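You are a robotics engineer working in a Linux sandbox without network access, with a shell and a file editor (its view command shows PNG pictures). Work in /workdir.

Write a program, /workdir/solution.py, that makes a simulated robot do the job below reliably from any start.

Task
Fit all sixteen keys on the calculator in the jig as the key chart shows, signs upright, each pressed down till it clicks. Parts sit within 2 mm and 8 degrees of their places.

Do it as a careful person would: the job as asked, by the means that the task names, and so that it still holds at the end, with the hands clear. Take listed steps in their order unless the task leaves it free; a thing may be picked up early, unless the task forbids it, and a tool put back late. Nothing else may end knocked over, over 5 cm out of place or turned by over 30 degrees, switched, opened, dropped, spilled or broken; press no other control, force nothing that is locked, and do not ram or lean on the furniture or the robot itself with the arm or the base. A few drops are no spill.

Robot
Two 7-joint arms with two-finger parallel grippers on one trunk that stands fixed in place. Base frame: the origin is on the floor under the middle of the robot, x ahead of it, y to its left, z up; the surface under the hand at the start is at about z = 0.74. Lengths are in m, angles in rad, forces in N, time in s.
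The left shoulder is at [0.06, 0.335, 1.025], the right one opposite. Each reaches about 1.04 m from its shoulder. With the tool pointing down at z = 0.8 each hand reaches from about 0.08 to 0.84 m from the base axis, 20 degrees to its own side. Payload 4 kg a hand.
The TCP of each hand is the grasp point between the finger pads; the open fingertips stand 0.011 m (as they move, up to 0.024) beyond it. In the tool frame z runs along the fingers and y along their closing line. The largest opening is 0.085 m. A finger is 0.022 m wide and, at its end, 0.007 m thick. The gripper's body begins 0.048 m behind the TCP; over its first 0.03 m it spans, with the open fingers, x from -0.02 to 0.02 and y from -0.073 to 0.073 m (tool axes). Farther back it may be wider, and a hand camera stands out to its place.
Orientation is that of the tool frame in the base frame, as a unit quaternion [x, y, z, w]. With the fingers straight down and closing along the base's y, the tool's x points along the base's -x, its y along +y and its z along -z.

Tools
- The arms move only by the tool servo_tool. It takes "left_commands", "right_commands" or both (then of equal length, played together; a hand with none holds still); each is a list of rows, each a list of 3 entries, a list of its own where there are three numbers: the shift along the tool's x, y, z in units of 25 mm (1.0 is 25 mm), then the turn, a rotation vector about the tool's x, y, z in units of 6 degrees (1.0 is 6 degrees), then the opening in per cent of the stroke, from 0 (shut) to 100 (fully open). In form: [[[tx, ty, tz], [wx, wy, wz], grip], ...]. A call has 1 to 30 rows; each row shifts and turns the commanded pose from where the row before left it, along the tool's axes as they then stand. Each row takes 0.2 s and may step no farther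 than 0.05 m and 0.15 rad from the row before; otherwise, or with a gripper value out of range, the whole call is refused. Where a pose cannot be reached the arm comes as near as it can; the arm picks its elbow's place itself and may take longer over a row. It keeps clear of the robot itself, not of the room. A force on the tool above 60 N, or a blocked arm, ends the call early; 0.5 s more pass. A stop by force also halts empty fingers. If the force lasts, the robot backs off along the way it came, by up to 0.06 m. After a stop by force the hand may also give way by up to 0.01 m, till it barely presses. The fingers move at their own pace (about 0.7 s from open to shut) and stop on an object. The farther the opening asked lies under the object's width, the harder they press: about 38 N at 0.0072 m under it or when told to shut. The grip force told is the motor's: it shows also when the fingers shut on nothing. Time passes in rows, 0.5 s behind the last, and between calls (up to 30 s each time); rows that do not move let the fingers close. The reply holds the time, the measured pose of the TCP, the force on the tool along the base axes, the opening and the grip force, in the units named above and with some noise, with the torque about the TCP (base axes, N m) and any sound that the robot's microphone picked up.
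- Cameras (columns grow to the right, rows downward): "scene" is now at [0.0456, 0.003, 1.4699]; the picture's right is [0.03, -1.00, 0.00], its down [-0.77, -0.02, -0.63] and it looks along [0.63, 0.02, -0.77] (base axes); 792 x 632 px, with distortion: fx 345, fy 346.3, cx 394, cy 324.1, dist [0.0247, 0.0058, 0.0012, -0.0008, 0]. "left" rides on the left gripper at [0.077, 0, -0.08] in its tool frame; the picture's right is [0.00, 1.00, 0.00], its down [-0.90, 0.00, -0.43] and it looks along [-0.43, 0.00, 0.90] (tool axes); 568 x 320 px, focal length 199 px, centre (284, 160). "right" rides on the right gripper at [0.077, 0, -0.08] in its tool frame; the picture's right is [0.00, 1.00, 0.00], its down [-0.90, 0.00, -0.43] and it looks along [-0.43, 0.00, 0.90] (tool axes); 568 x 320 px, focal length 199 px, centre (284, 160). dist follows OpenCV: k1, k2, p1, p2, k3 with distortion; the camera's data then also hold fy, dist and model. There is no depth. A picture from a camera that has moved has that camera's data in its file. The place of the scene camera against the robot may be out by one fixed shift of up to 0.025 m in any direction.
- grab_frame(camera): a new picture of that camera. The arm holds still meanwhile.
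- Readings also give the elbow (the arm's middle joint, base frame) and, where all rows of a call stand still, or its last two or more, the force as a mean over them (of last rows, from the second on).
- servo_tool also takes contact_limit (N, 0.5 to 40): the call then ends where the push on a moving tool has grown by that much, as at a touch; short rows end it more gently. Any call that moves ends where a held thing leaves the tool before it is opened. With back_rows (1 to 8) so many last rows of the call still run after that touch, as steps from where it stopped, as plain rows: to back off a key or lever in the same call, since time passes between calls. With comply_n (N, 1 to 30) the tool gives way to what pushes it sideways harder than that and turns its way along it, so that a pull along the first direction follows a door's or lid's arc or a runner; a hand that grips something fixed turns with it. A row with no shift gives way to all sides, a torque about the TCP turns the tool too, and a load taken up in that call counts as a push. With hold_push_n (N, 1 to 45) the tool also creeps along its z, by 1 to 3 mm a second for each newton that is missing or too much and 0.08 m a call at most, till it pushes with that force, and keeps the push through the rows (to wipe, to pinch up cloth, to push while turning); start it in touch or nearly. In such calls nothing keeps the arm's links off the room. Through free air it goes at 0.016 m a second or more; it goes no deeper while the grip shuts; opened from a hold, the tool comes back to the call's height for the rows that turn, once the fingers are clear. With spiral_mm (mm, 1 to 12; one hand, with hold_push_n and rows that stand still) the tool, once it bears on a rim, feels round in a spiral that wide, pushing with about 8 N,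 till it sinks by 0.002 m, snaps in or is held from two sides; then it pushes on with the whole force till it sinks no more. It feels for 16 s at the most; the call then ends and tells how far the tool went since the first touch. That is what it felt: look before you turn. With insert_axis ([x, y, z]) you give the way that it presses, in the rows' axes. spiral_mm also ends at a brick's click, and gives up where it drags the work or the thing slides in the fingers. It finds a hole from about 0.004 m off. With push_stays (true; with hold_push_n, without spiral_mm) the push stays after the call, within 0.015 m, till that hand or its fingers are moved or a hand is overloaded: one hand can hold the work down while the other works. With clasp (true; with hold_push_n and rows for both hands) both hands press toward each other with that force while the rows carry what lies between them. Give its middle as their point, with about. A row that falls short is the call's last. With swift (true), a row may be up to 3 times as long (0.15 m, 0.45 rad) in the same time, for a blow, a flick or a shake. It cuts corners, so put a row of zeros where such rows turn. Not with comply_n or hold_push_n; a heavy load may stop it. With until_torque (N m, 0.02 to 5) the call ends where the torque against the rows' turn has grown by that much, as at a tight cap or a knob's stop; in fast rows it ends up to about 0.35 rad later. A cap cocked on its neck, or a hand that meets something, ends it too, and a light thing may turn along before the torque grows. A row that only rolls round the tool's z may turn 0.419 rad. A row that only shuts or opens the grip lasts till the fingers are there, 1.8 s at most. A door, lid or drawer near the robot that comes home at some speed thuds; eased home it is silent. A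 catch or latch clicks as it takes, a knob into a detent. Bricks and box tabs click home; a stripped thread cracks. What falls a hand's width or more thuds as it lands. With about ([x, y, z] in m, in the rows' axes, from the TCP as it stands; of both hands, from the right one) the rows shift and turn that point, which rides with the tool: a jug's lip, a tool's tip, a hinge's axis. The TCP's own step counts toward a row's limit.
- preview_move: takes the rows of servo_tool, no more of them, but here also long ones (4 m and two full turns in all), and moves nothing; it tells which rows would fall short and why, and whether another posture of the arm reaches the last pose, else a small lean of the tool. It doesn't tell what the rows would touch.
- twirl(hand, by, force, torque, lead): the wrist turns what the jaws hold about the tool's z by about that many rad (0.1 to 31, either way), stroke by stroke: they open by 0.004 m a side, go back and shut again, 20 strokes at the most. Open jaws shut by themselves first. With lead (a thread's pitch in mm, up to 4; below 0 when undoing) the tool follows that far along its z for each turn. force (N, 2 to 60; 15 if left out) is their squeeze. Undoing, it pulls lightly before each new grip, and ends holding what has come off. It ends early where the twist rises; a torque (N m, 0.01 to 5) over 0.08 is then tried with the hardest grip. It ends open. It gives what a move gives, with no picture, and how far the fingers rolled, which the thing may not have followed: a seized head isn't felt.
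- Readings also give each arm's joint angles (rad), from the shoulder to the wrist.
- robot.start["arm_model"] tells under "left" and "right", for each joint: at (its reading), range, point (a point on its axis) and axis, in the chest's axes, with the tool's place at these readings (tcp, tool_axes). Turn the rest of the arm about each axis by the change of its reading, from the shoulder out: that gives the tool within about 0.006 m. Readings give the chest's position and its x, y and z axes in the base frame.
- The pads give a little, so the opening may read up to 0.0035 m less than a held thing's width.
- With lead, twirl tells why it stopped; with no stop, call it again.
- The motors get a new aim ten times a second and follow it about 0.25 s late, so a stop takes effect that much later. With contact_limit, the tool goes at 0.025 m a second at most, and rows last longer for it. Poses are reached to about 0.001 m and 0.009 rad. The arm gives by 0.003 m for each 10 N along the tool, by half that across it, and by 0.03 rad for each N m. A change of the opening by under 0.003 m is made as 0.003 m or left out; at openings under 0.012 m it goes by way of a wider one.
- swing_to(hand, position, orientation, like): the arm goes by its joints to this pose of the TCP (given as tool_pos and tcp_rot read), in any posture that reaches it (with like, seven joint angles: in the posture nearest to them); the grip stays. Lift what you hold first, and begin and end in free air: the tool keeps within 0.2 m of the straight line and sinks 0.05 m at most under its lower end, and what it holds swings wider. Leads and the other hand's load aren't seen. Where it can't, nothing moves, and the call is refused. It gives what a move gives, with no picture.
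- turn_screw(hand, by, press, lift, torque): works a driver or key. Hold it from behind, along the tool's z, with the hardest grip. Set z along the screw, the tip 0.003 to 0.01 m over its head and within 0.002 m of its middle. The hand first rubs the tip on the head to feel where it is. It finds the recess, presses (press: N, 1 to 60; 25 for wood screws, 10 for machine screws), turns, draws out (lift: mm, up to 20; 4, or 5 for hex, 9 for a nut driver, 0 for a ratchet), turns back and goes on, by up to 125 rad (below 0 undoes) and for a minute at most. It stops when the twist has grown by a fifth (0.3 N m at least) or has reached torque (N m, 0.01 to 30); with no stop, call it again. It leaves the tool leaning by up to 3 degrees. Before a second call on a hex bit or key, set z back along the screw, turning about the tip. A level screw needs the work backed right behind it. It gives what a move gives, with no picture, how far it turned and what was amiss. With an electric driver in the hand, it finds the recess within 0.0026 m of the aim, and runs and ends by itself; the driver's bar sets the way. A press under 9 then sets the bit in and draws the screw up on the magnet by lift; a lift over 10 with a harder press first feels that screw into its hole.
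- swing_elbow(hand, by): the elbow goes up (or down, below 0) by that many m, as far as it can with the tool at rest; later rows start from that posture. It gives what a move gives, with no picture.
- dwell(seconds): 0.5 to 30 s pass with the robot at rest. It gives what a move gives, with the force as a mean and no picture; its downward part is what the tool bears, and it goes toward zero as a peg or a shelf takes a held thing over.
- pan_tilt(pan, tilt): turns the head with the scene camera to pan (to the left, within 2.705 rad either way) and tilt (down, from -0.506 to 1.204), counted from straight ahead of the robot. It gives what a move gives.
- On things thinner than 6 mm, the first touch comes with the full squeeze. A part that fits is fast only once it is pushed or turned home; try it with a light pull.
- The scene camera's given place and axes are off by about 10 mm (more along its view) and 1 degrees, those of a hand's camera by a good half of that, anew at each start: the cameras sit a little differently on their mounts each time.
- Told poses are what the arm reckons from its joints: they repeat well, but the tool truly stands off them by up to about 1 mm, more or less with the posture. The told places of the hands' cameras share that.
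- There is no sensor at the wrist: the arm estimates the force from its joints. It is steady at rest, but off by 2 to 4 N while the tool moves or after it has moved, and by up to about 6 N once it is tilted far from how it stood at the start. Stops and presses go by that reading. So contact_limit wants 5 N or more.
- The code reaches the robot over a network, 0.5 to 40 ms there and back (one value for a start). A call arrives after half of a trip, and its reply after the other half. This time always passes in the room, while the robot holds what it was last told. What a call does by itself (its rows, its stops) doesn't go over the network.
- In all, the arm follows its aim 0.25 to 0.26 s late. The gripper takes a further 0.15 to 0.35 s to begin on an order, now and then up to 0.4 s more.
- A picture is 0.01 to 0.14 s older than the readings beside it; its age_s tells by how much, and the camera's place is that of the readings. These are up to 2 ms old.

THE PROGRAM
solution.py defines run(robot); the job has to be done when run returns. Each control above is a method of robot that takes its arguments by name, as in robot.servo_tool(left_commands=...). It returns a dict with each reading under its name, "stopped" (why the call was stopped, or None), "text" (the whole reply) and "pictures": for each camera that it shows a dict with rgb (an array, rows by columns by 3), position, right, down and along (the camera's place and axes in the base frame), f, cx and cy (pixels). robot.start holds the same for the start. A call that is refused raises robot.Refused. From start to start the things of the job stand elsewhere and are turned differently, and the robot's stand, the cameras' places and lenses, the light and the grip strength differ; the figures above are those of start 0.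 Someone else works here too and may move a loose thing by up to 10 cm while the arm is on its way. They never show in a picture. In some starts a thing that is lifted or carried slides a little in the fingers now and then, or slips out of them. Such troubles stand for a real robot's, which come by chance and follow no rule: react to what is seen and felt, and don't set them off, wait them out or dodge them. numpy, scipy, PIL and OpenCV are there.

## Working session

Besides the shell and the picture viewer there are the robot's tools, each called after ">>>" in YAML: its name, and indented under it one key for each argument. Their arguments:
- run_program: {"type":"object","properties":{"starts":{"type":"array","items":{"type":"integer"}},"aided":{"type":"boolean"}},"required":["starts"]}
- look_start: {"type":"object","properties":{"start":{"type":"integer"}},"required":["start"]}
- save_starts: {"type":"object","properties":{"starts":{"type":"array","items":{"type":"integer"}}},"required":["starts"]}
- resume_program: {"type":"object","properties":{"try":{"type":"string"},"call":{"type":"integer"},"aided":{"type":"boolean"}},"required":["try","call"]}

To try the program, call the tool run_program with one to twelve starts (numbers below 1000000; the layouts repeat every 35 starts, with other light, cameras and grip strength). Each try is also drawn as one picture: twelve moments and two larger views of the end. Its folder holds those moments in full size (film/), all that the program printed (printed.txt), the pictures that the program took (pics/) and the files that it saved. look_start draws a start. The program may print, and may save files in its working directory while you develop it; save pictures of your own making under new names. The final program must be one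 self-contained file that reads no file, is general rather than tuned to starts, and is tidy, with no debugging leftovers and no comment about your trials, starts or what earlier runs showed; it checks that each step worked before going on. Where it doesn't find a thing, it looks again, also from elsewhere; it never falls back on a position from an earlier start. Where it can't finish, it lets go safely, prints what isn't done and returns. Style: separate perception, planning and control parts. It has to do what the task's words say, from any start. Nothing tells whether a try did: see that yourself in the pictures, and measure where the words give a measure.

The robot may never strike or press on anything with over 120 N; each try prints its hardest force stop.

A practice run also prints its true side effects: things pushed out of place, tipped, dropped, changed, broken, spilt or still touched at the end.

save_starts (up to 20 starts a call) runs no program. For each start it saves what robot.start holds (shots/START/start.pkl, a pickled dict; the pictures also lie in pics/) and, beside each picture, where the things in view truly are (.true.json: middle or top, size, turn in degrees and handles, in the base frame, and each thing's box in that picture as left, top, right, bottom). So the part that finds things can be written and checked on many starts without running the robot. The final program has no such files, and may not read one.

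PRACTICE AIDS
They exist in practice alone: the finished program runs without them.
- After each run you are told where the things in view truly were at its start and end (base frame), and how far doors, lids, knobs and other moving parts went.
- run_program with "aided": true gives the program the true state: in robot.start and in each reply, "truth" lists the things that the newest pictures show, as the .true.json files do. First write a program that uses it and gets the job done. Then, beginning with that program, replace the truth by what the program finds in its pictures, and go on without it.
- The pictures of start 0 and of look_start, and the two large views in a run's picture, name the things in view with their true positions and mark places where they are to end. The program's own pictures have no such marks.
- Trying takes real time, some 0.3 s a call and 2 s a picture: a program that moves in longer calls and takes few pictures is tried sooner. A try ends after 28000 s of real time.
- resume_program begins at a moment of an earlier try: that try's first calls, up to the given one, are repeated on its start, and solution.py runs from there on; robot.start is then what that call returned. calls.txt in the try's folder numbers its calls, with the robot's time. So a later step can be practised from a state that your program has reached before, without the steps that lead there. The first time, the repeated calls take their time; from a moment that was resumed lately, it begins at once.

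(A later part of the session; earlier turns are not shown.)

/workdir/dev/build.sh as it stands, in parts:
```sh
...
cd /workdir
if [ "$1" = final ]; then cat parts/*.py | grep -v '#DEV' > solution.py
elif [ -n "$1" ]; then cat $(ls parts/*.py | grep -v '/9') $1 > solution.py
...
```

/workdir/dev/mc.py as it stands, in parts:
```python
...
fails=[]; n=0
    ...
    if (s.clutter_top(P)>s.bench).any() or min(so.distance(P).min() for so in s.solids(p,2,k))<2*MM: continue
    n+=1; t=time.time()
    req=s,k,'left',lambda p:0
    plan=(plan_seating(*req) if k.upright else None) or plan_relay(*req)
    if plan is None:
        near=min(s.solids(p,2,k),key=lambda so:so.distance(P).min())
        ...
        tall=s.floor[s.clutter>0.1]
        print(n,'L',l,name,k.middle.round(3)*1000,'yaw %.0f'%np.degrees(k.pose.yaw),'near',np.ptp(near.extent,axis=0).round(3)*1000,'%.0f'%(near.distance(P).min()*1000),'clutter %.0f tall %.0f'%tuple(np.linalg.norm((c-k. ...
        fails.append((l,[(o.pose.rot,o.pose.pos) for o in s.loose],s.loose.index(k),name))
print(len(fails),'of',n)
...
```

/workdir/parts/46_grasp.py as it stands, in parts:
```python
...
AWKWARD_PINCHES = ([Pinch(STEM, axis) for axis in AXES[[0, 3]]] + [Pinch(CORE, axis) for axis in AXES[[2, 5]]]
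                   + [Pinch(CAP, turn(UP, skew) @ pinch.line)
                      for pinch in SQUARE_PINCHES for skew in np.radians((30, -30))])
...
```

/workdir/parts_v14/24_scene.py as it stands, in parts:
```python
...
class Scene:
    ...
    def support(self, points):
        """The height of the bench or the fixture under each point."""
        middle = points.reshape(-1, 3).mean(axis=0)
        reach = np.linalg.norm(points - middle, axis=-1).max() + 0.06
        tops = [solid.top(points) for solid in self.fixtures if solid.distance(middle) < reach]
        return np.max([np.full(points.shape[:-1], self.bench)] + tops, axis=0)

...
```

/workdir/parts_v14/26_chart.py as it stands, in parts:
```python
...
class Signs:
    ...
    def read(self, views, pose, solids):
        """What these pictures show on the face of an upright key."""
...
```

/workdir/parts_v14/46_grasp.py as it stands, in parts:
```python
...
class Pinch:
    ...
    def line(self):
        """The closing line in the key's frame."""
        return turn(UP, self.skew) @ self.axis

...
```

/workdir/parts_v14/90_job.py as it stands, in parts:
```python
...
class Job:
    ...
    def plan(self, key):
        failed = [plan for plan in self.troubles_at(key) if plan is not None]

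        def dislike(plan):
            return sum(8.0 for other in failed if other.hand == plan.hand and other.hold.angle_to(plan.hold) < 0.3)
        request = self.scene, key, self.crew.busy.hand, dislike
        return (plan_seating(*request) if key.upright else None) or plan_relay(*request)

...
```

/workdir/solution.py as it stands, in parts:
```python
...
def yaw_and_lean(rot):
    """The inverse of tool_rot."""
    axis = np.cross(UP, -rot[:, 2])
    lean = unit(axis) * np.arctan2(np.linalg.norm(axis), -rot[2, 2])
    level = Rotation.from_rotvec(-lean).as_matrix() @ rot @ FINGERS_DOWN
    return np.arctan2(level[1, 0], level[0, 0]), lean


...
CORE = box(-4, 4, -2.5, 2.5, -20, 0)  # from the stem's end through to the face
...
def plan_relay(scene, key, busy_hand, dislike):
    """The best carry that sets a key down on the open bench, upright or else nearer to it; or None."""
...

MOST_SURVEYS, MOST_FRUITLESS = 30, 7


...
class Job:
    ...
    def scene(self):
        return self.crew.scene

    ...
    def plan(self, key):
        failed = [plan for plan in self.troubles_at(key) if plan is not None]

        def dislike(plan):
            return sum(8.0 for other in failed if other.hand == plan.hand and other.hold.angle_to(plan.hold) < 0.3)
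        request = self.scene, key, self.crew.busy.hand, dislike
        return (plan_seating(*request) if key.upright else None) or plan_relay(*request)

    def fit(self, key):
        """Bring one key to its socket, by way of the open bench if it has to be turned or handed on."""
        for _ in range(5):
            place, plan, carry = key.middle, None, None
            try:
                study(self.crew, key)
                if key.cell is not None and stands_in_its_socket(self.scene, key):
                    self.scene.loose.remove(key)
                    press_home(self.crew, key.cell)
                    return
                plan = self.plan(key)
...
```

```bash
cd /workdir && python3 - <<'E'
s=open('dev/mc.py').read()
s=s.replace("    n+=1; t=time.time()","    if (s.support(P)>s.bench).any(): continue\n    n+=1; t=time.time()")
s=s.replace("    if plan is None:","    if plan is None or plan.pinch.line.max()<1 and plan.pinch.line.min()>-1 and plan.pinch not in AWKWARD_PINCHES:")
s=s.replace("print(n,'L'","print('NONE' if plan is None else 'fetch',n,'L'")
s=s.replace("fails.append(","pickle.dump(fails,open(f'v/fails{seed}.pkl','wb')); fails.append(")
open('dev/mc.py','w').write(s)
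E
(timeout 570 python3 dev/mc.py 3 500 > v/s1.txt 2>&1 &
timeout 570 python3 dev/mc.py 4 500 > v/s2.txt 2>&1; wait); cat v/s1.txt v/s2.txt
```

```text
fetch 8 L 10 long [ 658. -301.  748.] yaw 114 near [100. 180.  15.] 114 clutter 16 tall 195 1.1s
NONE 65 L 32 short [814. 294. 751.] yaw 48 near [422. 334.  12.] 95 clutter 19 tall 20 0.6s
fetch 255 L 20 short [659. 342. 751.] yaw -69 near [22. 17. 10.] 5 clutter 17 tall 274 1.2s
fetch 328 L 26 long [ 610. -444.  749.] yaw -126 near [100. 180.  15.] 107 clutter 21 tall 110 1.4s
fetch 383 L 9 down [ 756. -424.  747.] yaw -139 near [100. 180.  15.] 144 clutter 16 tall 19 0.8s
fetch 454 L 23 short [ 546. -304.  751.] yaw 165 near [100. 180.  15.] 119 clutter 14 tall 23 1.4s
fetch 487 L 26 t53 [ 648. -340.  750.] yaw 93 near [100. 180.  15.] 4 clutter 126 tall 167 4.0s
7 of 500
NONE 78 L 3 t53 [ 651. -351.  750.] yaw -78 near [100. 180.  15.] 114 clutter 19 tall 66 0.7s
fetch 179 L 23 t53 [682. -56. 750.] yaw 103 near [175. 180.   6.] 6 clutter 239 tall 241 10.1s
fetch 235 L 24 long [ 616. -396.  748.] yaw 45 near [100. 180.  15.] 110 clutter 21 tall 102 1.3s
fetch 246 L 20 long [789. -85. 749.] yaw 169 near [423. 334.  12.] 3 clutter 171 tall 178 1.4s
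fetch 250 L 0 t53 [777. 229. 750.] yaw 27 near [100. 180.  15.] 3 clutter 223 tall 223 2.8s
NONE 363 L 3 t53 [ 614. -353.  750.] yaw 85 near [100. 180.  15.] 117 clutter 15 tall 97 0.9s
fetch 435 L 16 down [837. 109. 748.] yaw -161 near [22. 17. 10.] 4 clutter 111 tall 113 1.7s
NONE 448 L 10 long [ 676. -304.  748.] yaw -129 near [100. 180.  15.] 117 clutter 13 tall 177 1.3s
8 of 500
```

```bash
cd /workdir && cat dev/build.sh && dev/build.sh && python3 - <<'E'
s=open('solution.py').read()
a="""        request = self.scene, key, self.crew.busy.hand, dislike
"""
b="""        request = self.scene, key, self.crew.busy.hand, dislike
        if not hasattr(key, 'fetched') and FORCE[0] > 0 and abs(self.scene.frame.pos[0] - 0.648) + abs(self.scene.frame.pos[1]) > 0.02 and (not key.upright or len(self.scene.fitted) % 4 == 0):
            key.fetched = True; FORCE[0] -= 1
            rng = np.random.default_rng(FORCE[0])
            global relay_options, fetch_options
            keep_r, keep_f = relay_options, fetch_options
            relay_options = lambda *a: []
            fetch_options = lambda *a: [(rng.uniform(0, 100) + 30 * (o[1] != a[1]) - 15 * (o[2].part is CORE), *o[1:]) for o in keep_f(*a) if o[2].skew > 0.25]
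            plan = plan_relay(*request)
            relay_options, fetch_options = keep_r, keep_f
            log('FORCED', plan and plan.pinch.line, plan and np.degrees(yaw_and_lean((key.pose @ plan.hold).rot)[1]))
            if plan: return plan
"""
assert a in s
s=s.replace(a,b).replace("MOST_SURVEYS, MOST_FRUITLESS = 30, 7","MOST_SURVEYS, MOST_FRUITLESS = 30, 7\nFORCE = [10]")
open('solution.py','w').write(s)
E
python3 -c "import ast;ast.parse(open('/workdir/solution.py').read())"
```

```text
#!/bin/bash
# build.sh            -> development build with #DEV lines
# build.sh final      -> clean build
# build.sh file.py    -> parts (without the job) + that file
cd /workdir
if [ "$1" = final ]; then cat parts/*.py | grep -v '#DEV' > solution.py
elif [ -n "$1" ]; then cat $(ls parts/*.py | grep -v '/9') $1 > solution.py
else cat parts/*.py > solution.py; fi
python3 -m py_compile solution.py
```

>>> run_program:
  starts: [112,117,123,49,61,89]

```text
start 112: the program ran to its end; ended at 751 s after 641 calls; force stops 0; side effects: none; picture: runs/022_start112/film.png
truly, at the start (base frame, m): seven key middle [0.744, 0.305, 0.75], turned -66.0 degrees; eight key middle [0.557, 0.193, 0.75], turned -44.0 degrees; nine key middle [0.544, 0.046, 0.75], turned -172.0 degrees; divide key middle [0.524, -0.091, 0.75], turned 137.0 degrees; four key middle [0.795, -0.051, 0.75], turned -13.0 degrees; five key middle [0.789, -0.33, 0.75], turned 87.0 degrees; six key middle [0.538, -0.179, 0.75], turned 32.0 degrees; times key middle [0.795, -0.142, 0.75], turned -113.0 degrees; one key middle [0.693, -0.093, 0.75], turned 98.0 degrees; two key middle [0.765, 0.096, 0.753], turned -177.0 degrees; three key middle [0.652, 0.269, 0.75], turned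 -12.0 degrees; minus key middle [0.689, 0.087, 0.756], turned -7.0 degrees; clear key middle [0.774, -0.263, 0.75], turned -122.0 degrees; zero key middle [0.54, -0.018, 0.75], turned -123.0 degrees; equals key middle [0.508, 0.191, 0.75], turned 12.0 degrees; plus key middle [0.467, -0.227, 0.75], turned 33.0 degrees
truly, at the end (base frame, m): seven key middle [0.681, 0.04, 0.766], turned -90.0 degrees; eight key middle [0.681, 0.013, 0.766], turned -90.0 degrees; nine key middle [0.681, -0.013, 0.766], turned -90.0 degrees; divide key middle [0.682, -0.04, 0.766], turned -92.0 degrees; four key middle [0.659, 0.041, 0.766], turned -90.0 degrees; five key middle [0.659, 0.014, 0.766], turned -90.0 degrees; six key middle [0.659, -0.013, 0.766], turned -90.0 degrees; times key middle [0.66, -0.04, 0.766], turned 90.0 degrees; one key middle [0.637, 0.041, 0.766], turned -90.0 degrees; two key middle [0.638, 0.013, 0.766], turned -90.0 degrees; three key middle [0.637, -0.014, 0.766], turned -90.0 degrees; minus key middle [0.638, -0.041, 0.766], turned -90.0 degrees; clear key middle [0.615, 0.041, 0.766], turned -90.0 degrees; zero key middle [0.615, 0.014, 0.766], turned 90.0 degrees; equals key middle [0.615, -0.014, 0.766], turned -90.0 degrees; plus key middle [0.616, -0.04, 0.766], turned -89.0 degrees
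all sixteen keys are fitted

start 117: the program ran to its end; ended at 1824 s after 1263 calls; force stops 0; side effects: none; picture: runs/022_start117/film.png
truly, at the start (base frame, m): seven key middle [0.691, 0.146, 0.749], turned -53.0 degrees; eight key middle [0.746, 0.143, 0.75], turned 44.0 degrees; nine key middle [0.595, 0.206, 0.749], turned 99.0 degrees; divide key middle [0.504, 0.031, 0.75], turned -111.0 degrees; four key middle [0.466, 0.155, 0.75], turned 19.0 degrees; five key middle [0.673, -0.217, 0.75], turned 129.0 degrees; six key middle [0.529, 0.134, 0.75], turned 146.0 degrees; times key middle [0.476, -0.093, 0.75], turned 11.0 degrees; one key middle [0.633, -0.046, 0.753], turned -174.0 degrees; two key middle [0.489, 0.204, 0.75], turned 37.0 degrees; three key middle [0.804, 0.318, 0.75], turned 0.0 degrees; minus key middle [0.548, 0.085, 0.75], turned -151.0 degrees; clear key middle [0.571, -0.212, 0.75], turned -99.0 degrees; zero key middle [0.462, 0.013, 0.75], turned 164.0 degrees; equals key middle [0.634, 0.329, 0.748], turned 177.0 degrees; plus key middle [0.796, -0.058, 0.75], turned -154.0 degrees
truly, at the end (base frame, m): seven key middle [0.691, 0.146, 0.749], turned -53.0 degrees; eight key middle [0.681, 0.064, 0.766], turned -89.0 degrees; nine key middle [0.512, -0.012, 0.754], turned 88.0 degrees; divide key middle [0.5, -0.035, 0.749], turned -162.0 degrees; four key middle [0.659, 0.091, 0.766], turned -90.0 degrees; five key middle [0.66, 0.064, 0.766], turned -90.0 degrees; six key middle [0.419, 0.022, 0.75], turned -30.0 degrees; times key middle [0.659, 0.01, 0.766], turned -90.0 degrees; one key middle [0.633, -0.046, 0.753], turned -174.0 degrees; two key middle [0.637, 0.064, 0.766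], turned -90.0 degrees; three key middle [0.638, 0.037, 0.766], turned -90.0 degrees; minus key middle [0.637, 0.01, 0.766], turned -90.0 degrees; clear key middle [0.615, 0.091, 0.766], turned -90.0 degrees; zero key middle [0.615, 0.064, 0.766], turned 90.0 degrees; equals key middle [0.634, 0.329, 0.748], turned 177.0 degrees; plus key middle [0.419, -0.079, 0.75], turned -32.0 degrees
setback: a key has slid in the fingers
setback: a key has slid in the fingers
setback: a key has slid in the fingers
setback: a key has slid in the fingers
setback: the left arm was stopped: stopped in row 5 (left hand): the held thing left the tool; the commanded pose is now the measured one
setback: the left arm fell short
setback: the left arm fell short
setback: the left arm fell short
TIME UP

start 123: the program ran to its end; ended at 1392 s after 1031 calls; force stops 0; side effects: none; picture: runs/022_start123/film.png
truly, at the start (base frame, m): seven key middle [0.418, 0.239, 0.75], turned 73.0 degrees; eight key middle [0.474, 0.332, 0.75], turned 89.0 degrees; nine key middle [0.723, 0.352, 0.75], turned -82.0 degrees; divide key middle [0.452, -0.009, 0.75], turned 86.0 degrees; four key middle [0.729, 0.168, 0.75], turned -10.0 degrees; five key middle [0.688, -0.1, 0.755], turned -82.0 degrees; six key middle [0.497, 0.002, 0.75], turned -52.0 degrees; times key middle [0.43, 0.136, 0.75], turned 143.0 degrees; one key middle [0.484, 0.159, 0.75], turned 127.0 degrees; two key middle [0.646, 0.364, 0.75], turned 48.0 degrees; three key middle [0.547, 0.332, 0.748], turned 10.0 degrees; minus key middle [0.768, -0.074, 0.75], turned -67.0 degrees; clear key middle [0.436, -0.115, 0.75], turned 110.0 degrees; zero key middle [0.463, 0.274, 0.75], turned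 -89.0 degrees; equals key middle [0.43, 0.035, 0.75], turned -108.0 degrees; plus key middle [0.6, -0.174, 0.75], turned 73.0 degrees
truly, at the end (base frame, m): seven key middle [0.631, 0.141, 0.766], turned -90.0 degrees; eight key middle [0.631, 0.114, 0.766], turned -90.0 degrees; nine key middle [0.631, 0.087, 0.766], turned -90.0 degrees; divide key middle [0.631, 0.06, 0.766], turned -90.0 degrees; four key middle [0.609, 0.141, 0.766], turned -90.0 degrees; five key middle [0.609, 0.114, 0.766], turned -90.0 degrees; six key middle [0.609, 0.087, 0.766], turned -90.0 degrees; times key middle [0.609, 0.06, 0.766], turned -90.0 degrees; one key middle [0.587, 0.141, 0.766], turned -91.0 degrees; two key middle [0.587, 0.114, 0.766], turned -90.0 degrees; three key middle [0.587, 0.087, 0.766], turned -90.0 degrees; minus key middle [0.587, 0.06, 0.766], turned 90.0 degrees; clear key middle [0.565, 0.141, 0.766], turned -90.0 degrees; zero key middle [0.565, 0.114, 0.766], turned 90.0 degrees; equals key middle [0.565, 0.087, 0.766], turned -91.0 degrees; plus key middle [0.565, 0.06, 0.766], turned -90.0 degrees
setback: no readable key at [0.43 0.03 0.75]
all sixteen keys are fitted

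start 49: the program ran to its end; ended at 963 s after 828 calls; force stops 0; side effects: none; picture: runs/022_start49/film.png
truly, at the start (base frame, m): seven key middle [0.456, -0.014, 0.75], turned -168.0 degrees; eight key middle [0.57, 0.048, 0.75], turned 51.0 degrees; nine key middle [0.682, 0.065, 0.75], turned -125.0 degrees; divide key middle [0.559, -0.146, 0.749], turned -129.0 degrees; four key middle [0.59, 0.218, 0.75], turned -65.0 degrees; five key middle [0.659, -0.354, 0.75], turned -163.0 degrees; six key middle [0.319, -0.22, 0.75], turned -166.0 degrees; times key middle [0.403, -0.078, 0.75], turned -50.0 degrees; one key middle [0.43, -0.181, 0.75], turned 32.0 degrees; two key middle [0.634, 0.224, 0.75], turned -61.0 degrees; three key middle [0.411, 0.124, 0.75], turned -65.0 degrees; minus key middle [0.427, -0.23, 0.75], turned 131.0 degrees; clear key middle [0.355, -0.039, 0.75], turned 18.0 degrees; zero key middle [0.539, 0.236, 0.75], turned -132.0 degrees; equals key middle [0.459, 0.224, 0.75], turned 77.0 degrees; plus key middle [0.389, 0.002, 0.75], turned 162.0 degrees
truly, at the end (base frame, m): seven key middle [0.581, -0.009, 0.766], turned -90.0 degrees; eight key middle [0.581, -0.036, 0.766], turned -90.0 degrees; nine key middle [0.581, -0.063, 0.766], turned -90.0 degrees; divide key middle [0.581, -0.09, 0.766], turned 90.0 degrees; four key middle [0.559, -0.009, 0.766], turned -90.0 degrees; five key middle [0.559, -0.036, 0.766], turned -90.0 degrees; six key middle [0.559, -0.063, 0.766], turned -91.0 degrees; times key middle [0.559, -0.09, 0.766], turned 91.0 degrees; one key middle [0.537, -0.009, 0.766], turned -90.0 degrees; two key middle [0.537, -0.036, 0.766], turned -90.0 degrees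; three key middle [0.537, -0.063, 0.766], turned -90.0 degrees; minus key middle [0.537, -0.09, 0.766], turned -90.0 degrees; clear key middle [0.515, -0.009, 0.766], turned -90.0 degrees; zero key middle [0.515, -0.036, 0.766], turned 90.0 degrees; equals key middle [0.515, -0.063, 0.766], turned 90.0 degrees; plus key middle [0.515, -0.09, 0.766], turned -90.0 degrees
setback: a key has slid in the fingers
all sixteen keys are fitted

start 61: the program ran to its end; ended at 876 s after 752 calls; force stops 0; side effects: none; picture: runs/022_start61/film.png
truly, at the start (base frame, m): seven key middle [0.435, 0.078, 0.75], turned 14.0 degrees; eight key middle [0.606, -0.209, 0.751], turned -83.0 degrees; nine key middle [0.462, -0.126, 0.75], turned -105.0 degrees; divide key middle [0.528, -0.434, 0.75], turned 138.0 degrees; four key middle [0.606, 0.208, 0.75], turned 96.0 degrees; five key middle [0.492, -0.371, 0.75], turned 133.0 degrees; six key middle [0.639, -0.391, 0.75], turned 101.0 degrees; times key middle [0.681, -0.428, 0.75], turned 36.0 degrees; one key middle [0.684, -0.092, 0.75], turned 45.0 degrees; two key middle [0.654, 0.001, 0.75], turned 15.0 degrees; three key middle [0.669, 0.163, 0.75], turned -126.0 degrees; minus key middle [0.526, -0.004, 0.75], turned 108.0 degrees; clear key middle [0.392, -0.318, 0.75], turned 151.0 degrees; zero key middle [0.389, -0.082, 0.75], turned -83.0 degrees; equals key middle [0.397, -0.044, 0.75], turned 166.0 degrees; plus key middle [0.69, -0.251, 0.75], turned 146.0 degrees
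truly, at the end (base frame, m): seven key middle [0.582, -0.059, 0.766], turned -89.0 degrees; eight key middle [0.582, -0.086, 0.766], turned -90.0 degrees; nine key middle [0.582, -0.113, 0.766], turned -91.0 degrees; divide key middle [0.581, -0.14, 0.766], turned 89.0 degrees; four key middle [0.559, -0.059, 0.766], turned -90.0 degrees; five key middle [0.559, -0.086, 0.766], turned -90.0 degrees; six key middle [0.559, -0.113, 0.766], turned -90.0 degrees; times key middle [0.559, -0.14, 0.766], turned 90.0 degrees; one key middle [0.537, -0.059, 0.766], turned -90.0 degrees; two key middle [0.537, -0.086, 0.766], turned -90.0 degrees; three key middle [0.537, -0.113, 0.766], turned -90.0 degrees; minus key middle [0.538, -0.14, 0.766], turned -90.0 degrees; clear key middle [0.515, -0.059, 0.766], turned -91.0 degrees; zero key middle [0.515, -0.086, 0.766], turned 90.0 degrees; equals key middle [0.515, -0.113, 0.766], turned -90.0 degrees; plus key middle [0.516, -0.14, 0.766], turned -90.0 degrees
all sixteen keys are fitted

start 89: the program ran to its end; ended at 974 s after 811 calls; force stops 0; side effects: none; picture: runs/022_start89/film.png
truly, at the start (base frame, m): seven key middle [0.613, -0.007, 0.75], turned -122.0 degrees; eight key middle [0.736, -0.043, 0.75], turned 57.0 degrees; nine key middle [0.414, -0.047, 0.75], turned 54.0 degrees; divide key middle [0.803, -0.249, 0.75], turned -100.0 degrees; four key middle [0.524, 0.164, 0.75], turned -13.0 degrees; five key middle [0.589, -0.405, 0.75], turned -15.0 degrees; six key middle [0.463, -0.196, 0.75], turned 77.0 degrees; times key middle [0.563, 0.014, 0.75], turned 8.0 degrees; one key middle [0.481, -0.101, 0.75], turned 143.0 degrees; two key middle [0.585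, -0.195, 0.75], turned 162.0 degrees; three key middle [0.498, 0.115, 0.75], turned 83.0 degrees; minus key middle [0.721, -0.406, 0.75], turned 155.0 degrees; clear key middle [0.399, -0.144, 0.75], turned 71.0 degrees; zero key middle [0.728, -0.167, 0.75], turned -119.0 degrees; equals key middle [0.687, 0.172, 0.75], turned 79.0 degrees; plus key middle [0.696, -0.341, 0.748], turned -2.0 degrees
truly, at the end (base frame, m): seven key middle [0.632, -0.059, 0.766], turned -90.0 degrees; eight key middle [0.632, -0.086, 0.766], turned -90.0 degrees; nine key middle [0.631, -0.113, 0.766], turned -90.0 degrees; divide key middle [0.631, -0.14, 0.766], turned 90.0 degrees; four key middle [0.61, -0.059, 0.766], turned -91.0 degrees; five key middle [0.61, -0.085, 0.766], turned -90.0 degrees; six key middle [0.609, -0.113, 0.766], turned -90.0 degrees; times key middle [0.609, -0.14, 0.766], turned 90.0 degrees; one key middle [0.588, -0.059, 0.766], turned -90.0 degrees; two key middle [0.588, -0.086, 0.766], turned -90.0 degrees; three key middle [0.587, -0.113, 0.766], turned -91.0 degrees; minus key middle [0.587, -0.14, 0.766], turned -89.0 degrees; clear key middle [0.566, -0.059, 0.766], turned -90.0 degrees; zero key middle [0.566, -0.086, 0.766], turned 90.0 degrees; equals key middle [0.565, -0.113, 0.766], turned -90.0 degrees; plus key middle [0.565, -0.14, 0.766], turned -90.0 degrees
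all sixteen keys are fitted
```

```bash
cd /workdir; grep -vE "trim|spot|  read|check " runs/022_start117/log.txt | cut -c1-260 | sed -n '1,400p' | grep -E "FORCED|plan|SETBACK|FITTED|gripped|put|hover|miss|stopped|survey|held|park|untang|preview" | cut -c1-230
```

```text
   8.2 park left [0.194, 0.855, -0.829, 1.058, 0.595, 1.45, 2.147]
  17.4 stopped right stopped in row 9 (right hand): the force on the tool changed by as much as was asked; the commanded pose now lies on the row's line, as far along as the tool got [-1.2, -0.2, 0.7] 0.0
  35.4 park right [0.602, 1.203, 0.079, 0.483, -0.073, 1.454, -1.541]
  44.9 untangled [-0.414, 0.119, -0.037, 1.962, 0.01, 1.065, 2.314]
  50.5 stopped left stopped in row 9 (left hand): the force on the tool changed by as much as was asked; the commanded pose now lies on the row's line, as far along as the tool got [-0.6, -0.3, 2.1] 0.0
  80.5 park left [0.232, 0.616, -0.487, 1.395, 1.066, 0.744, 1.932]
  99.1 park right [-0.075, 0.475, -0.489, 1.847, 0.276, 0.89, 2.51]
 113.2 survey 26 views 16 keys ['(671.5 -124.5 739.4 y-90 t0)', '(661.5 257.0 739.4 y81 t0)'] real 163 cpu 18 mem 366
 130.5 FORCED [-0.94 -0.26  0.21] [ -0. -12.   0.]
 130.5   plan left relay 27.24 19.42 4.5 lean -0.0 -0.0 tip [-0.84 -0.23 -9.12] (398.2 0.4 759.4 y-30 t0) [0.291, 0.866, -0.646, 1.578, 0.614, 0.913, 1.841]
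 145.2   gripped 22.4 22.4 [-0.32 -0.52  0.26]
 146.8   held 34 [-0.12  0.04  0.01] [-0.12  0.04  0.01] 0.01 share 0.39
 156.2   put (398.1 -0.0 759.2 y-30 t0) [0.6, -1.3, -0.1]
 177.1   plan left relay 22.0 0.0 4.5 lean 30.0 -60.51 tip [-0.    1.67 -5.95] (398.2 0.4 759.4 y-45 t0) [0.34, 0.791, -0.635, 1.77, 0.635, 0.792, 1.785]
 191.1   gripped 22.1 22.7 [0.3  0.5  0.03]
 192.7   held 40 [-0.47  0.   -0.23] [-0.36  0.   -0.03] 0.64 share 0.81
 201.6   put (397.7 0.5 759.3 y-45 t0) [1.3, -1.0, 2.6]
 211.1   plan left seats 22.0 0.0 4.5 lean -0.0 -0.0 tip [ 0.    0.   -5.42] (615.2 63.9 775.4 y-90 t0) [0.719, 0.691, -0.075, 1.742, 0.072, 0.71, -0.798]
 220.3   gripped 22.1 22.5 [-0.42  0.1  -0.36]
 221.9   held 44 [-0.77  0.   -0.09] [-0.77 -0.   -0.09] 0.0 share 0.8 sign [ 0. -0.  0.] 0.97
 227.3   hover 45 [-0.2  -0.03 -0.01] 0.05 slide [ 0.53 -0.27  0.  ] 0.97 22.1
 237.2 FITTED zero 1 real 308 cpu 25 mem 385
 238.8   plan left seats 17.0 0.0 4.5 lean 0.0 -0.0 tip [ 0.    0.   -5.25] (659.2 91.0 775.4 y-90 t0) [0.298, 0.651, -0.154, 1.85, 0.155, 0.649, -0.49]
 246.3   gripped 16.7 23.0 [-0.12  0.56 -0.03]
 247.8   held 48 [-0.19  0.03 -0.01] [-0.27  0.03 -0.01] 0.23 share 0.67 sign [0. 0. 0.] 0.91
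 252.6   hover 49 [ 0.26  0.04 -0.02] -0.03 slide [0.53 0.13 0.  ] 0.95 16.7
 263.2 FITTED four 2 real 352 cpu 27 mem 385
 265.4   plan left seats 17.0 0.0 4.5 lean -0.0 -0.0 tip [ 0.    0.   -5.25] (659.2 10.0 775.4 y-90 t0) [0.552, 0.97, -0.503, 1.236, 0.476, 1.049, 0.48]
 274.2   gripped 17.3 23.1 [0.23 0.23 0.27]
 275.7   held 52 [-0.16 -0.01  0.01] [-0.19 -0.01  0.01] 0.1 share 0.48 sign [0. 0. 0.] 0.71
 280.4   hover 53 [-0.13  0.32 -0.  ] -0.0 slide [ 0.4  -0.13  0.  ] 0.94 17.3
 290.0 FITTED times 3 real 391 cpu 29 mem 385
 292.3   plan left seats 17.0 0.0 4.5 lean -0.0 -0.0 tip [ 0.    0.   -5.25] (637.2 63.9 775.4 y-90 t0) [0.028, 0.693, -0.379, 1.822, 0.372, 0.698, 0.471]
 301.1   gripped 16.7 22.5 [-0.04  0.26  0.57]
 302.6   held 56 [0.01 0.02 0.04] [0.01 0.02 0.04] 0.01 share 0.66 sign [ 0. -0.  0.] 0.87
 307.8   hover 57 [-0.27  0.11 -0.  ] -0.12 slide [ 1.33 -0.13  0.  ] 0.97 16.7
 312.9   put (458.2 -60.2 760.9 y-45 t0) [-1.5, 0.4, 3.5]
 315.6 SETBACK a key has slid in the fingers
 327.9 park left [-0.653, 0.518, -0.911, 1.953, 0.513, 0.916, 2.26]
 341.7 survey 12 views 13 keys ['(671.6 -124.6 739.4 y-90 t0)', '(661.4 257.1 739.4 y81 t0)'] real 476 cpu 51 mem 385
 363.2   plan right seats 22.0 0.0 4.5 lean -0.0 -0.0 tip [ 0.    0.   -5.42] (637.2 63.9 775.4 y-90 t0) [0.307, 0.763, -0.457, 1.705, 0.45, 0.778, 2.297]
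 373.1   gripped 22.1 23.2 [-0.29  0.2  -0.04]
 374.6   held 72 [-0.13 -0.01 -0.02] [-0.27 -0.01 -0.02] 0.41 share 0.81 sign [0. 0. 0.] 0.95
 378.1   hover 73 [-0.29 -0.09 -0.01] -0.07 slide [ 0.13 -0.13  0.  ] 0.93 22.1
 388.1 FITTED two 4 real 523 cpu 53 mem 385
 389.7 FORCED [-0.2  -0.97  0.15] [12.  0. -0.]
 389.7   plan right relay 22.37 14.45 4.5 lean -8.45 -8.45 tip [ 0.46 -0.68 -8.85] (418.2 20.4 759.4 y-15 t0) [0.911, 1.077, 0.361, 0.901, -0.339, 1.213, -0.229]
 399.3   gripped 17.3 22.4 [-0.02 -0.09  0.62]
 400.8   held 76 [-0.21 -0.04 -0.04] [-0.21 -0.04 -0.04] 0.02 share 0.4
 408.6   put (418.4 21.2 759.2 y-15 t0) [-1.4, 0.4, 2.0]
 430.3   plan right relay 22.0 0.0 4.5 lean 30.0 -59.07 tip [ 0.   -1.65 -5.99] (418.2 20.4 759.4 y-150 t0) [1.276, 0.918, 0.869, 1.6, -0.799, 1.018, -1.682]
 441.2   gripped 22.1 23.4 [-0.12  0.5   0.37]
 442.7   held 82 [-0.55  0.   -0.31] [-0.41  0.   -0.07] 0.8 share 0.75
 449.5   put (417.7 20.7 759.5 y-150 t0) [0.0, 4.1, 0.1]
 459.2   plan right seats 22.0 0.0 4.5 lean 0.0 -0.0 tip [ 0.    0.   -5.42] (659.2 37.0 775.4 y-90 t0) [0.92, 0.742, 0.237, 1.641, -0.237, 0.785, 0.956]
 465.7   gripped 22.1 23.2 [0.52 0.39 0.16]
 467.2   held 86 [-0.65 -0.01 -0.07] [-0.56 -0.01 -0.07] 0.28 share 0.8 sign [ 0. -0.  0.] 0.96
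 472.4   hover 87 [-0.09 -0.12 -0.  ] -0.06 slide [0.13 1.33 0.  ] 0.94 22.1
 478.7   put (418.8 20.7 760.5 y-30 t0) [-3.4, 1.5, 3.3]
 481.3 SETBACK a key has slid in the fingers
 493.7 park right [0.038, 0.426, -0.234, 1.871, 0.127, 0.855, 2.656]
 546.6 survey 12 views 12 keys ['(671.6 -124.6 739.4 y-90 t0)', '(661.1 257.2 739.4 y81 t0)'] real 746 cpu 102 mem 385
 549.3 FORCED [-0.95 -0.3   0.  ] [-12. -12.   0.]
 549.3   plan left relay 26.13 17.7 4.5 lean -16.97 -16.97 tip [ 0.37 -1.15 -8.96] (418.3 -79.6 759.4 y-60 t0) [0.457, 0.817, -0.007, 1.452, 0.009, 0.874, -0.742]
 558.4   gripped 22.4 22.3 [ 0.67  0.13 -0.08]
 559.9   held 105 [ 0.03 -0.02 -0.  ] [ 0.07 -0.02  0.01] 0.12 share -0.13
 566.0   put (418.1 -79.7 758.2 y-60 t0) [-0.2, -0.6, 1.4]
 574.0   plan left seats 22.0 0.0 4.5 lean -0.0 -0.0 tip [ 0.    0.   -5.42] (637.2 9.9 775.4 y-90 t0) [0.71, 0.833, -0.239, 1.457, 0.225, 0.878, -0.524]
 582.1   gripped 22.1 23.1 [ 0.11 -0.11 -0.56]
 583.6   held 109 [-0.42 -0.   -0.  ] [-0.2  0.  -0. ] 0.61 share 0.57 sign [ 0. -0.  0.] 0.95
 589.0   hover 110 [-0.15  0.2   0.  ] -0.07 slide [ 0.13 -0.27  0.  ] 0.84 22.1
 600.2 FITTED minus 5 real 827 cpu 106 mem 385
 601.9   plan left seats 17.0 0.0 2.0 lean -8.0 -8.0 tip [ 5.64  0.   -3.73] (681.2 64.0 775.4 y-90 t0) [0.248, 1.255, -0.072, 0.466, 0.068, 1.421, -0.759]
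 610.6   gripped 17.3 23.3 [-0.16 -0.2  -0.52]
 612.1   held 113 [-0.38 -0.   -0.05] [-0.41 -0.   -0.06] 0.09 share 0.38 sign [ 0. -0.  0.] 0.99
 618.2   hover 114 [ 0.07 -0.37 -0.01] -0.08 slide [ 0.13 -0.13  0.  ] 1.0 17.3
 627.8 FITTED eight 6 real 871 cpu 110 mem 385
 630.2   plan left seats 17.0 0.0 4.5 lean -8.0 -8.0 tip [ 1.64  0.   -3.73] (637.2 36.9 775.4 y-90 t0) [-0.052, 1.3, -0.396, 0.405, 0.389, 1.386, 1.093]
 638.7   gripped 17.3 22.6 [0.27 0.14 0.28]
 640.3   held 117 [-0.18  0.    0.01] [-0.22 -0.    0.  ] 0.12 share 0.64 sign [ 0. -0.  0.] 1.0
 644.9   hover 118 [ 0.03 -0.07 -0.01] 0.02 slide [ 0.27 -0.13  0.  ] 1.0 17.3
 657.7 FITTED three 7 real 922 cpu 112 mem 385
 657.7 park left [0.173, 1.054, -0.621, 1.018, 0.459, 1.134, 0.883]
 663.8   plan right seats 22.0 0.0 4.5 lean -0.0 -0.0 tip [ 0.    0.   -5.42] (615.2 90.9 775.4 y-90 t0) [0.171, 0.784, -0.096, 1.541, 0.096, 0.826, 2.22]
 673.9   gripped 22.1 22.6 [-0.2   0.51  0.36]
 675.4   held 121 [-0.84 -0.01 -0.09] [-0.64 -0.01 -0.09] 0.57 share 0.63 sign [0. 0. 0.] 0.97
 678.9   hover 122 [ 0.05 -0.47 -0.01] -0.03 slide [0.13 2.67 0.  ] 0.93 22.1
 687.7   put (418.9 -79.8 762.0 y-15 t0) [-2.1, 0.8, 6.8]
 690.8 SETBACK a key has slid in the fingers
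 703.2 park right [0.171, 0.476, -0.202, 1.778, 0.115, 0.899, 2.674]
 756.3 survey 12 views 9 keys ['(671.4 -124.7 739.4 y-90 t0)', '(661.4 257.1 739.4 y81 t0)'] real 1089 cpu 153 mem 385
 758.8   plan left seats 17.0 0.0 4.5 lean -0.0 -0.0 tip [ 0.    0.   -5.25] (615.2 90.9 775.4 y-90 t0) [0.745, 0.826, -0.18, 1.456, 0.173, 0.878, -0.873]
 766.1   gripped 17.3 22.9 [ 0.18  0.4  -0.03]
 767.6   held 140 [-0.6   0.   -0.08] [-0.55  0.   -0.08] 0.14 share 0.53 sign [ 0. -0.  0.] 0.97
 771.6   hover 141 [-0.09 -0.4  -0.02] 0.1 slide [ 0.67 -0.13  0.  ] 0.92 17.3
 783.8 FITTED clear 8 real 1142 cpu 155 mem 385
 783.8 park left [0.147, 0.976, -0.565, 1.169, 0.51, 1.129, 0.846]
 790.0 FORCED [-0.19 -0.96 -0.2 ] [-24.   0.   0.]
 790.0   plan right relay 22.5 16.08 4.5 lean 20.62 20.62 tip [-1.25  1.01 -8.6 ] (418.3 -79.6 759.4 y15 t0) [0.168, 0.97, -0.03, 1.107, 0.03, 1.063, 2.274]
 797.4   gripped 17.3 22.5 [ 0.47 -0.49  0.32]
 798.9   held 144 [0.35 0.   0.07] [0.33 0.   0.08] 0.08 share 0.19
 806.8   put (417.9 -79.4 758.9 y15 t0) [-0.5, 1.2, 0.1]
 824.6   plan right relay 22.0 0.0 4.5 lean 30.0 -59.39 tip [ 0.   -1.65 -5.98] (418.3 -79.6 759.4 y30 t0) [1.253, 0.899, 1.094, 1.92, -0.983, 0.99, -1.801]
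 832.7   gripped 22.1 23.2 [-0.14  0.31 -0.13]
 834.2   held 150 [-0.01 -0.   -0.13] [0.07 0.   0.01] 0.46 share 0.54
 840.4   put (418.2 -79.1 760.2 y30 t0) [-3.4, -3.4, 5.3]
 843.5 park right [1.768, 1.499, 1.285, 1.508, -0.379, 1.229, -1.705]
 858.7   plan right seats 17.0 0.0 4.5 lean 4.0 4.0 tip [-0.82  0.   -4.49] (659.2 64.0 775.4 y-90 t0) [0.773, 0.641, 0.237, 1.873, -0.23, 0.653, 0.201]
 864.7   gripped 17.3 22.8 [-0.16 -0.12 -0.51]
 866.2   held 154 [-0.09  0.03 -0.02] [-0.22  0.03 -0.01] 0.37 share 0.66 sign [ 0. -0.  0.] 0.96
 871.4   hover 155 [ 0.09 -0.73 -0.02] 0.07 slide [0.27 0.   0.  ] 0.88 17.3
 884.3 FITTED five 9 real 1310 cpu 162 mem 385
 886.2   plan right seats 17.0 0.0 4.5 lean -16.0 -16.0 tip [ 3.24  0.   -2.23] (615.2 9.9 775.4 y-90 t0) [0.527, 1.225, 0.658, 0.672, -0.689, 1.122, -1.306]
 895.2   gripped 17.3 22.5 [ 0.53 -0.38  0.1 ]
 896.8   held 158 [0.69 0.01 0.16] [0.54 0.01 0.12] 0.42 share 0.39 sign [ 0. -0.  0.] 0.91
 902.4   hover 159 [ 0.15  0.04 -0.  ] 0.09 slide [ 1.73 -0.13  0.  ] 0.9 16.7
 913.6   put (418.5 -79.0 762.1 y150 t0) [-2.2, 1.1, 6.7]
 916.7 SETBACK a key has slid in the fingers
 929.2 park right [0.0, 0.394, -0.379, 1.95, 0.195, 0.831, 2.578]
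 943.6 survey 12 views 7 keys ['(671.7 -124.7 739.4 y-90 t0)', '(661.3 257.0 739.4 y81 t0)'] real 1429 cpu 187 mem 385
 968.6   plan left seats 22.0 0.0 4.5 lean -0.0 -0.0 tip [ 0.    0.   -5.42] (615.2 9.9 775.4 y-90 t0) [0.414, 0.998, -0.853, 1.44, 0.808, 1.077, 1.744]
 976.5   gripped 22.1 22.8 [ 0.31 -0.04 -0.46]
 977.9 stopped left stopped in row 5 (left hand): the held thing left the tool; the commanded pose is now the measured one [1.1, -1.6, -2.0] 0.0
 980.1 SETBACK the left arm was stopped: stopped in row 5 (left hand): the held thing left the tool; the commanded pose is now the measured one
 991.2 park left [-0.597, 0.714, -1.087, 1.796, 0.716, 1.087, 2.107]
 997.2 untangled [-0.389, 0.117, -0.009, 1.96, 0.005, 1.066, 2.32]
1047.2 park right [0.831, 0.833, 0.417, 1.494, -0.398, 0.901, -0.08]
1092.2 survey 12 views 6 keys ['(671.5 -124.5 739.4 y-90 t0)', '(661.2 257.1 739.4 y81 t0)'] real 1628 cpu 235 mem 385
1092.2 park left [0.415, 1.183, 0.009, 0.641, -0.003, 0.881, 1.538]
1116.4 comb 5 views 6 keys 1 missing real 1692 cpu 272 mem 385
1116.4 park right [0.131, 1.014, -0.52, 0.96, 0.457, 1.265, 2.318]
1163.8 comb 5 views 6 keys 1 missing real 1765 cpu 311 mem 385
1213.4 comb 5 views 6 keys 1 missing real 1852 cpu 348 mem 385
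1261.4 FORCED [-0.35  0.93  0.14] [24.  0. -0.]
1261.4   plan left relay 24.83 22.09 4.5 lean 20.62 20.62 tip [ 0.94  0.53 -6.18] (498.2 -19.6 754.8 y61 t52) [-0.028, 0.885, -0.469, 1.435, 0.456, 0.929, 1.993]
1273.2   gripped 17.7 22.8 [ 0.68 -0.06  0.43]
1274.8   held 218 [-0.14  0.02 -0.04] [-0.13  0.02 -0.03] 0.04 share -0.01
1278.4 miss [ -4.95  -4.47 -10.19] [ 0.78 -0.55 -0.42] [0.904, 0.929, 0.002, 1.358, 0.503, 1.011, 0.506]
1280.1 miss [ 4.63  4.2  11.23] [-0.68  0.63  0.19] [0.881, 0.918, -0.021, 1.358, 0.482, 1.019, 0.539]
1281.3 stopped left stopped in row 3 (left hand): the force on the tool changed by as much as was asked; the commanded pose now lies on the row's line, as far along as the tool got [2.5, -2.6, 1.6] 17.3
1283.3 SETBACK the left arm fell short
1295.1 park left [-0.473, 0.457, -0.616, 1.911, 0.335, 0.88, 2.442]
1348.6 park right [0.744, 0.819, 0.278, 1.491, -0.267, 0.873, -0.565]
1380.9 park left [0.297, 1.232, -0.192, 0.499, 0.209, 1.075, 1.48]
1400.7 survey 12 views 6 keys ['(671.6 -124.7 739.4 y-90 t0)', '(661.3 257.1 739.4 y81 t0)'] real 2100 cpu 411 mem 385
1400.7 park right [0.403, 1.211, 0.323, 0.562, -0.361, 1.047, -1.789]
1423.7 comb 5 views 6 keys 1 missing real 2172 cpu 454 mem 385
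1423.7 park left [0.571, 1.056, 0.45, 0.819, -0.4, 1.332, -2.361]
1479.9 comb 5 views 6 keys 1 missing real 2267 cpu 495 mem 385
1479.9 park right [0.082, 1.045, -0.661, 0.956, 0.583, 1.3, 2.262]
1526.7 comb 5 views 6 keys 1 missing real 2352 cpu 535 mem 385
1573.6 FORCED [0.38 0.14 0.91] [ 12. -12.   0.]
1573.6   plan left relay 25.54 24.12 4.5 lean 14.64 14.64 tip [ 3.79  1.46 -9.89] (498.2 -19.6 748.0 y105 t90) [0.339, 0.913, -0.614, 1.463, 0.593, 0.955, 1.89]
1583.5   gripped 24.1 22.9 [0.21 0.37 0.06]
1585.0   held 263 [-0.82 -0.1  -0.11] [-0.84 -0.1  -0.14] 0.27 share 0.45
1587.7 miss [ -1.38  -3.5  -11.97] [ 0.71 -0.02 -0.34] [0.768, 0.92, -0.113, 1.349, 0.473, 0.986, 0.555]
1590.6 SETBACK the left arm fell short
1594.0 miss [-0.86  1.48 15.11] [-0.01  0.69 -0.03] [0.192, 1.154, -0.585, 0.532, 0.525, 1.543, 2.628]
1594.0 SETBACK the left arm fell short
1604.0 park left [-0.438, 0.545, -0.674, 1.798, 0.412, 0.942, 2.391]
1666.0 park right [0.229, 0.902, -0.648, 1.508, 0.623, 0.942, 1.822]
1697.3 park left [0.279, 1.244, -0.279, 0.489, 0.305, 1.077, 1.452]
1714.7 survey 12 views 6 keys ['(671.6 -124.6 739.4 y-90 t0)', '(661.2 257.3 739.4 y81 t0)'] real 2578 cpu 591 mem 385
1714.7 park right [0.365, 1.192, -0.187, 0.639, 0.22, 0.885, 1.422]
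1734.9 comb 5 views 6 keys 1 missing real 2632 cpu 630 mem 385
1734.9 park left [0.541, 1.047, 0.36, 0.82, -0.319, 1.314, -2.402]
1791.0 comb 5 views 6 keys 1 missing real 2714 cpu 667 mem 385
1791.0 park right [0.124, 1.016, -0.531, 0.965, 0.466, 1.258, 2.316]
```

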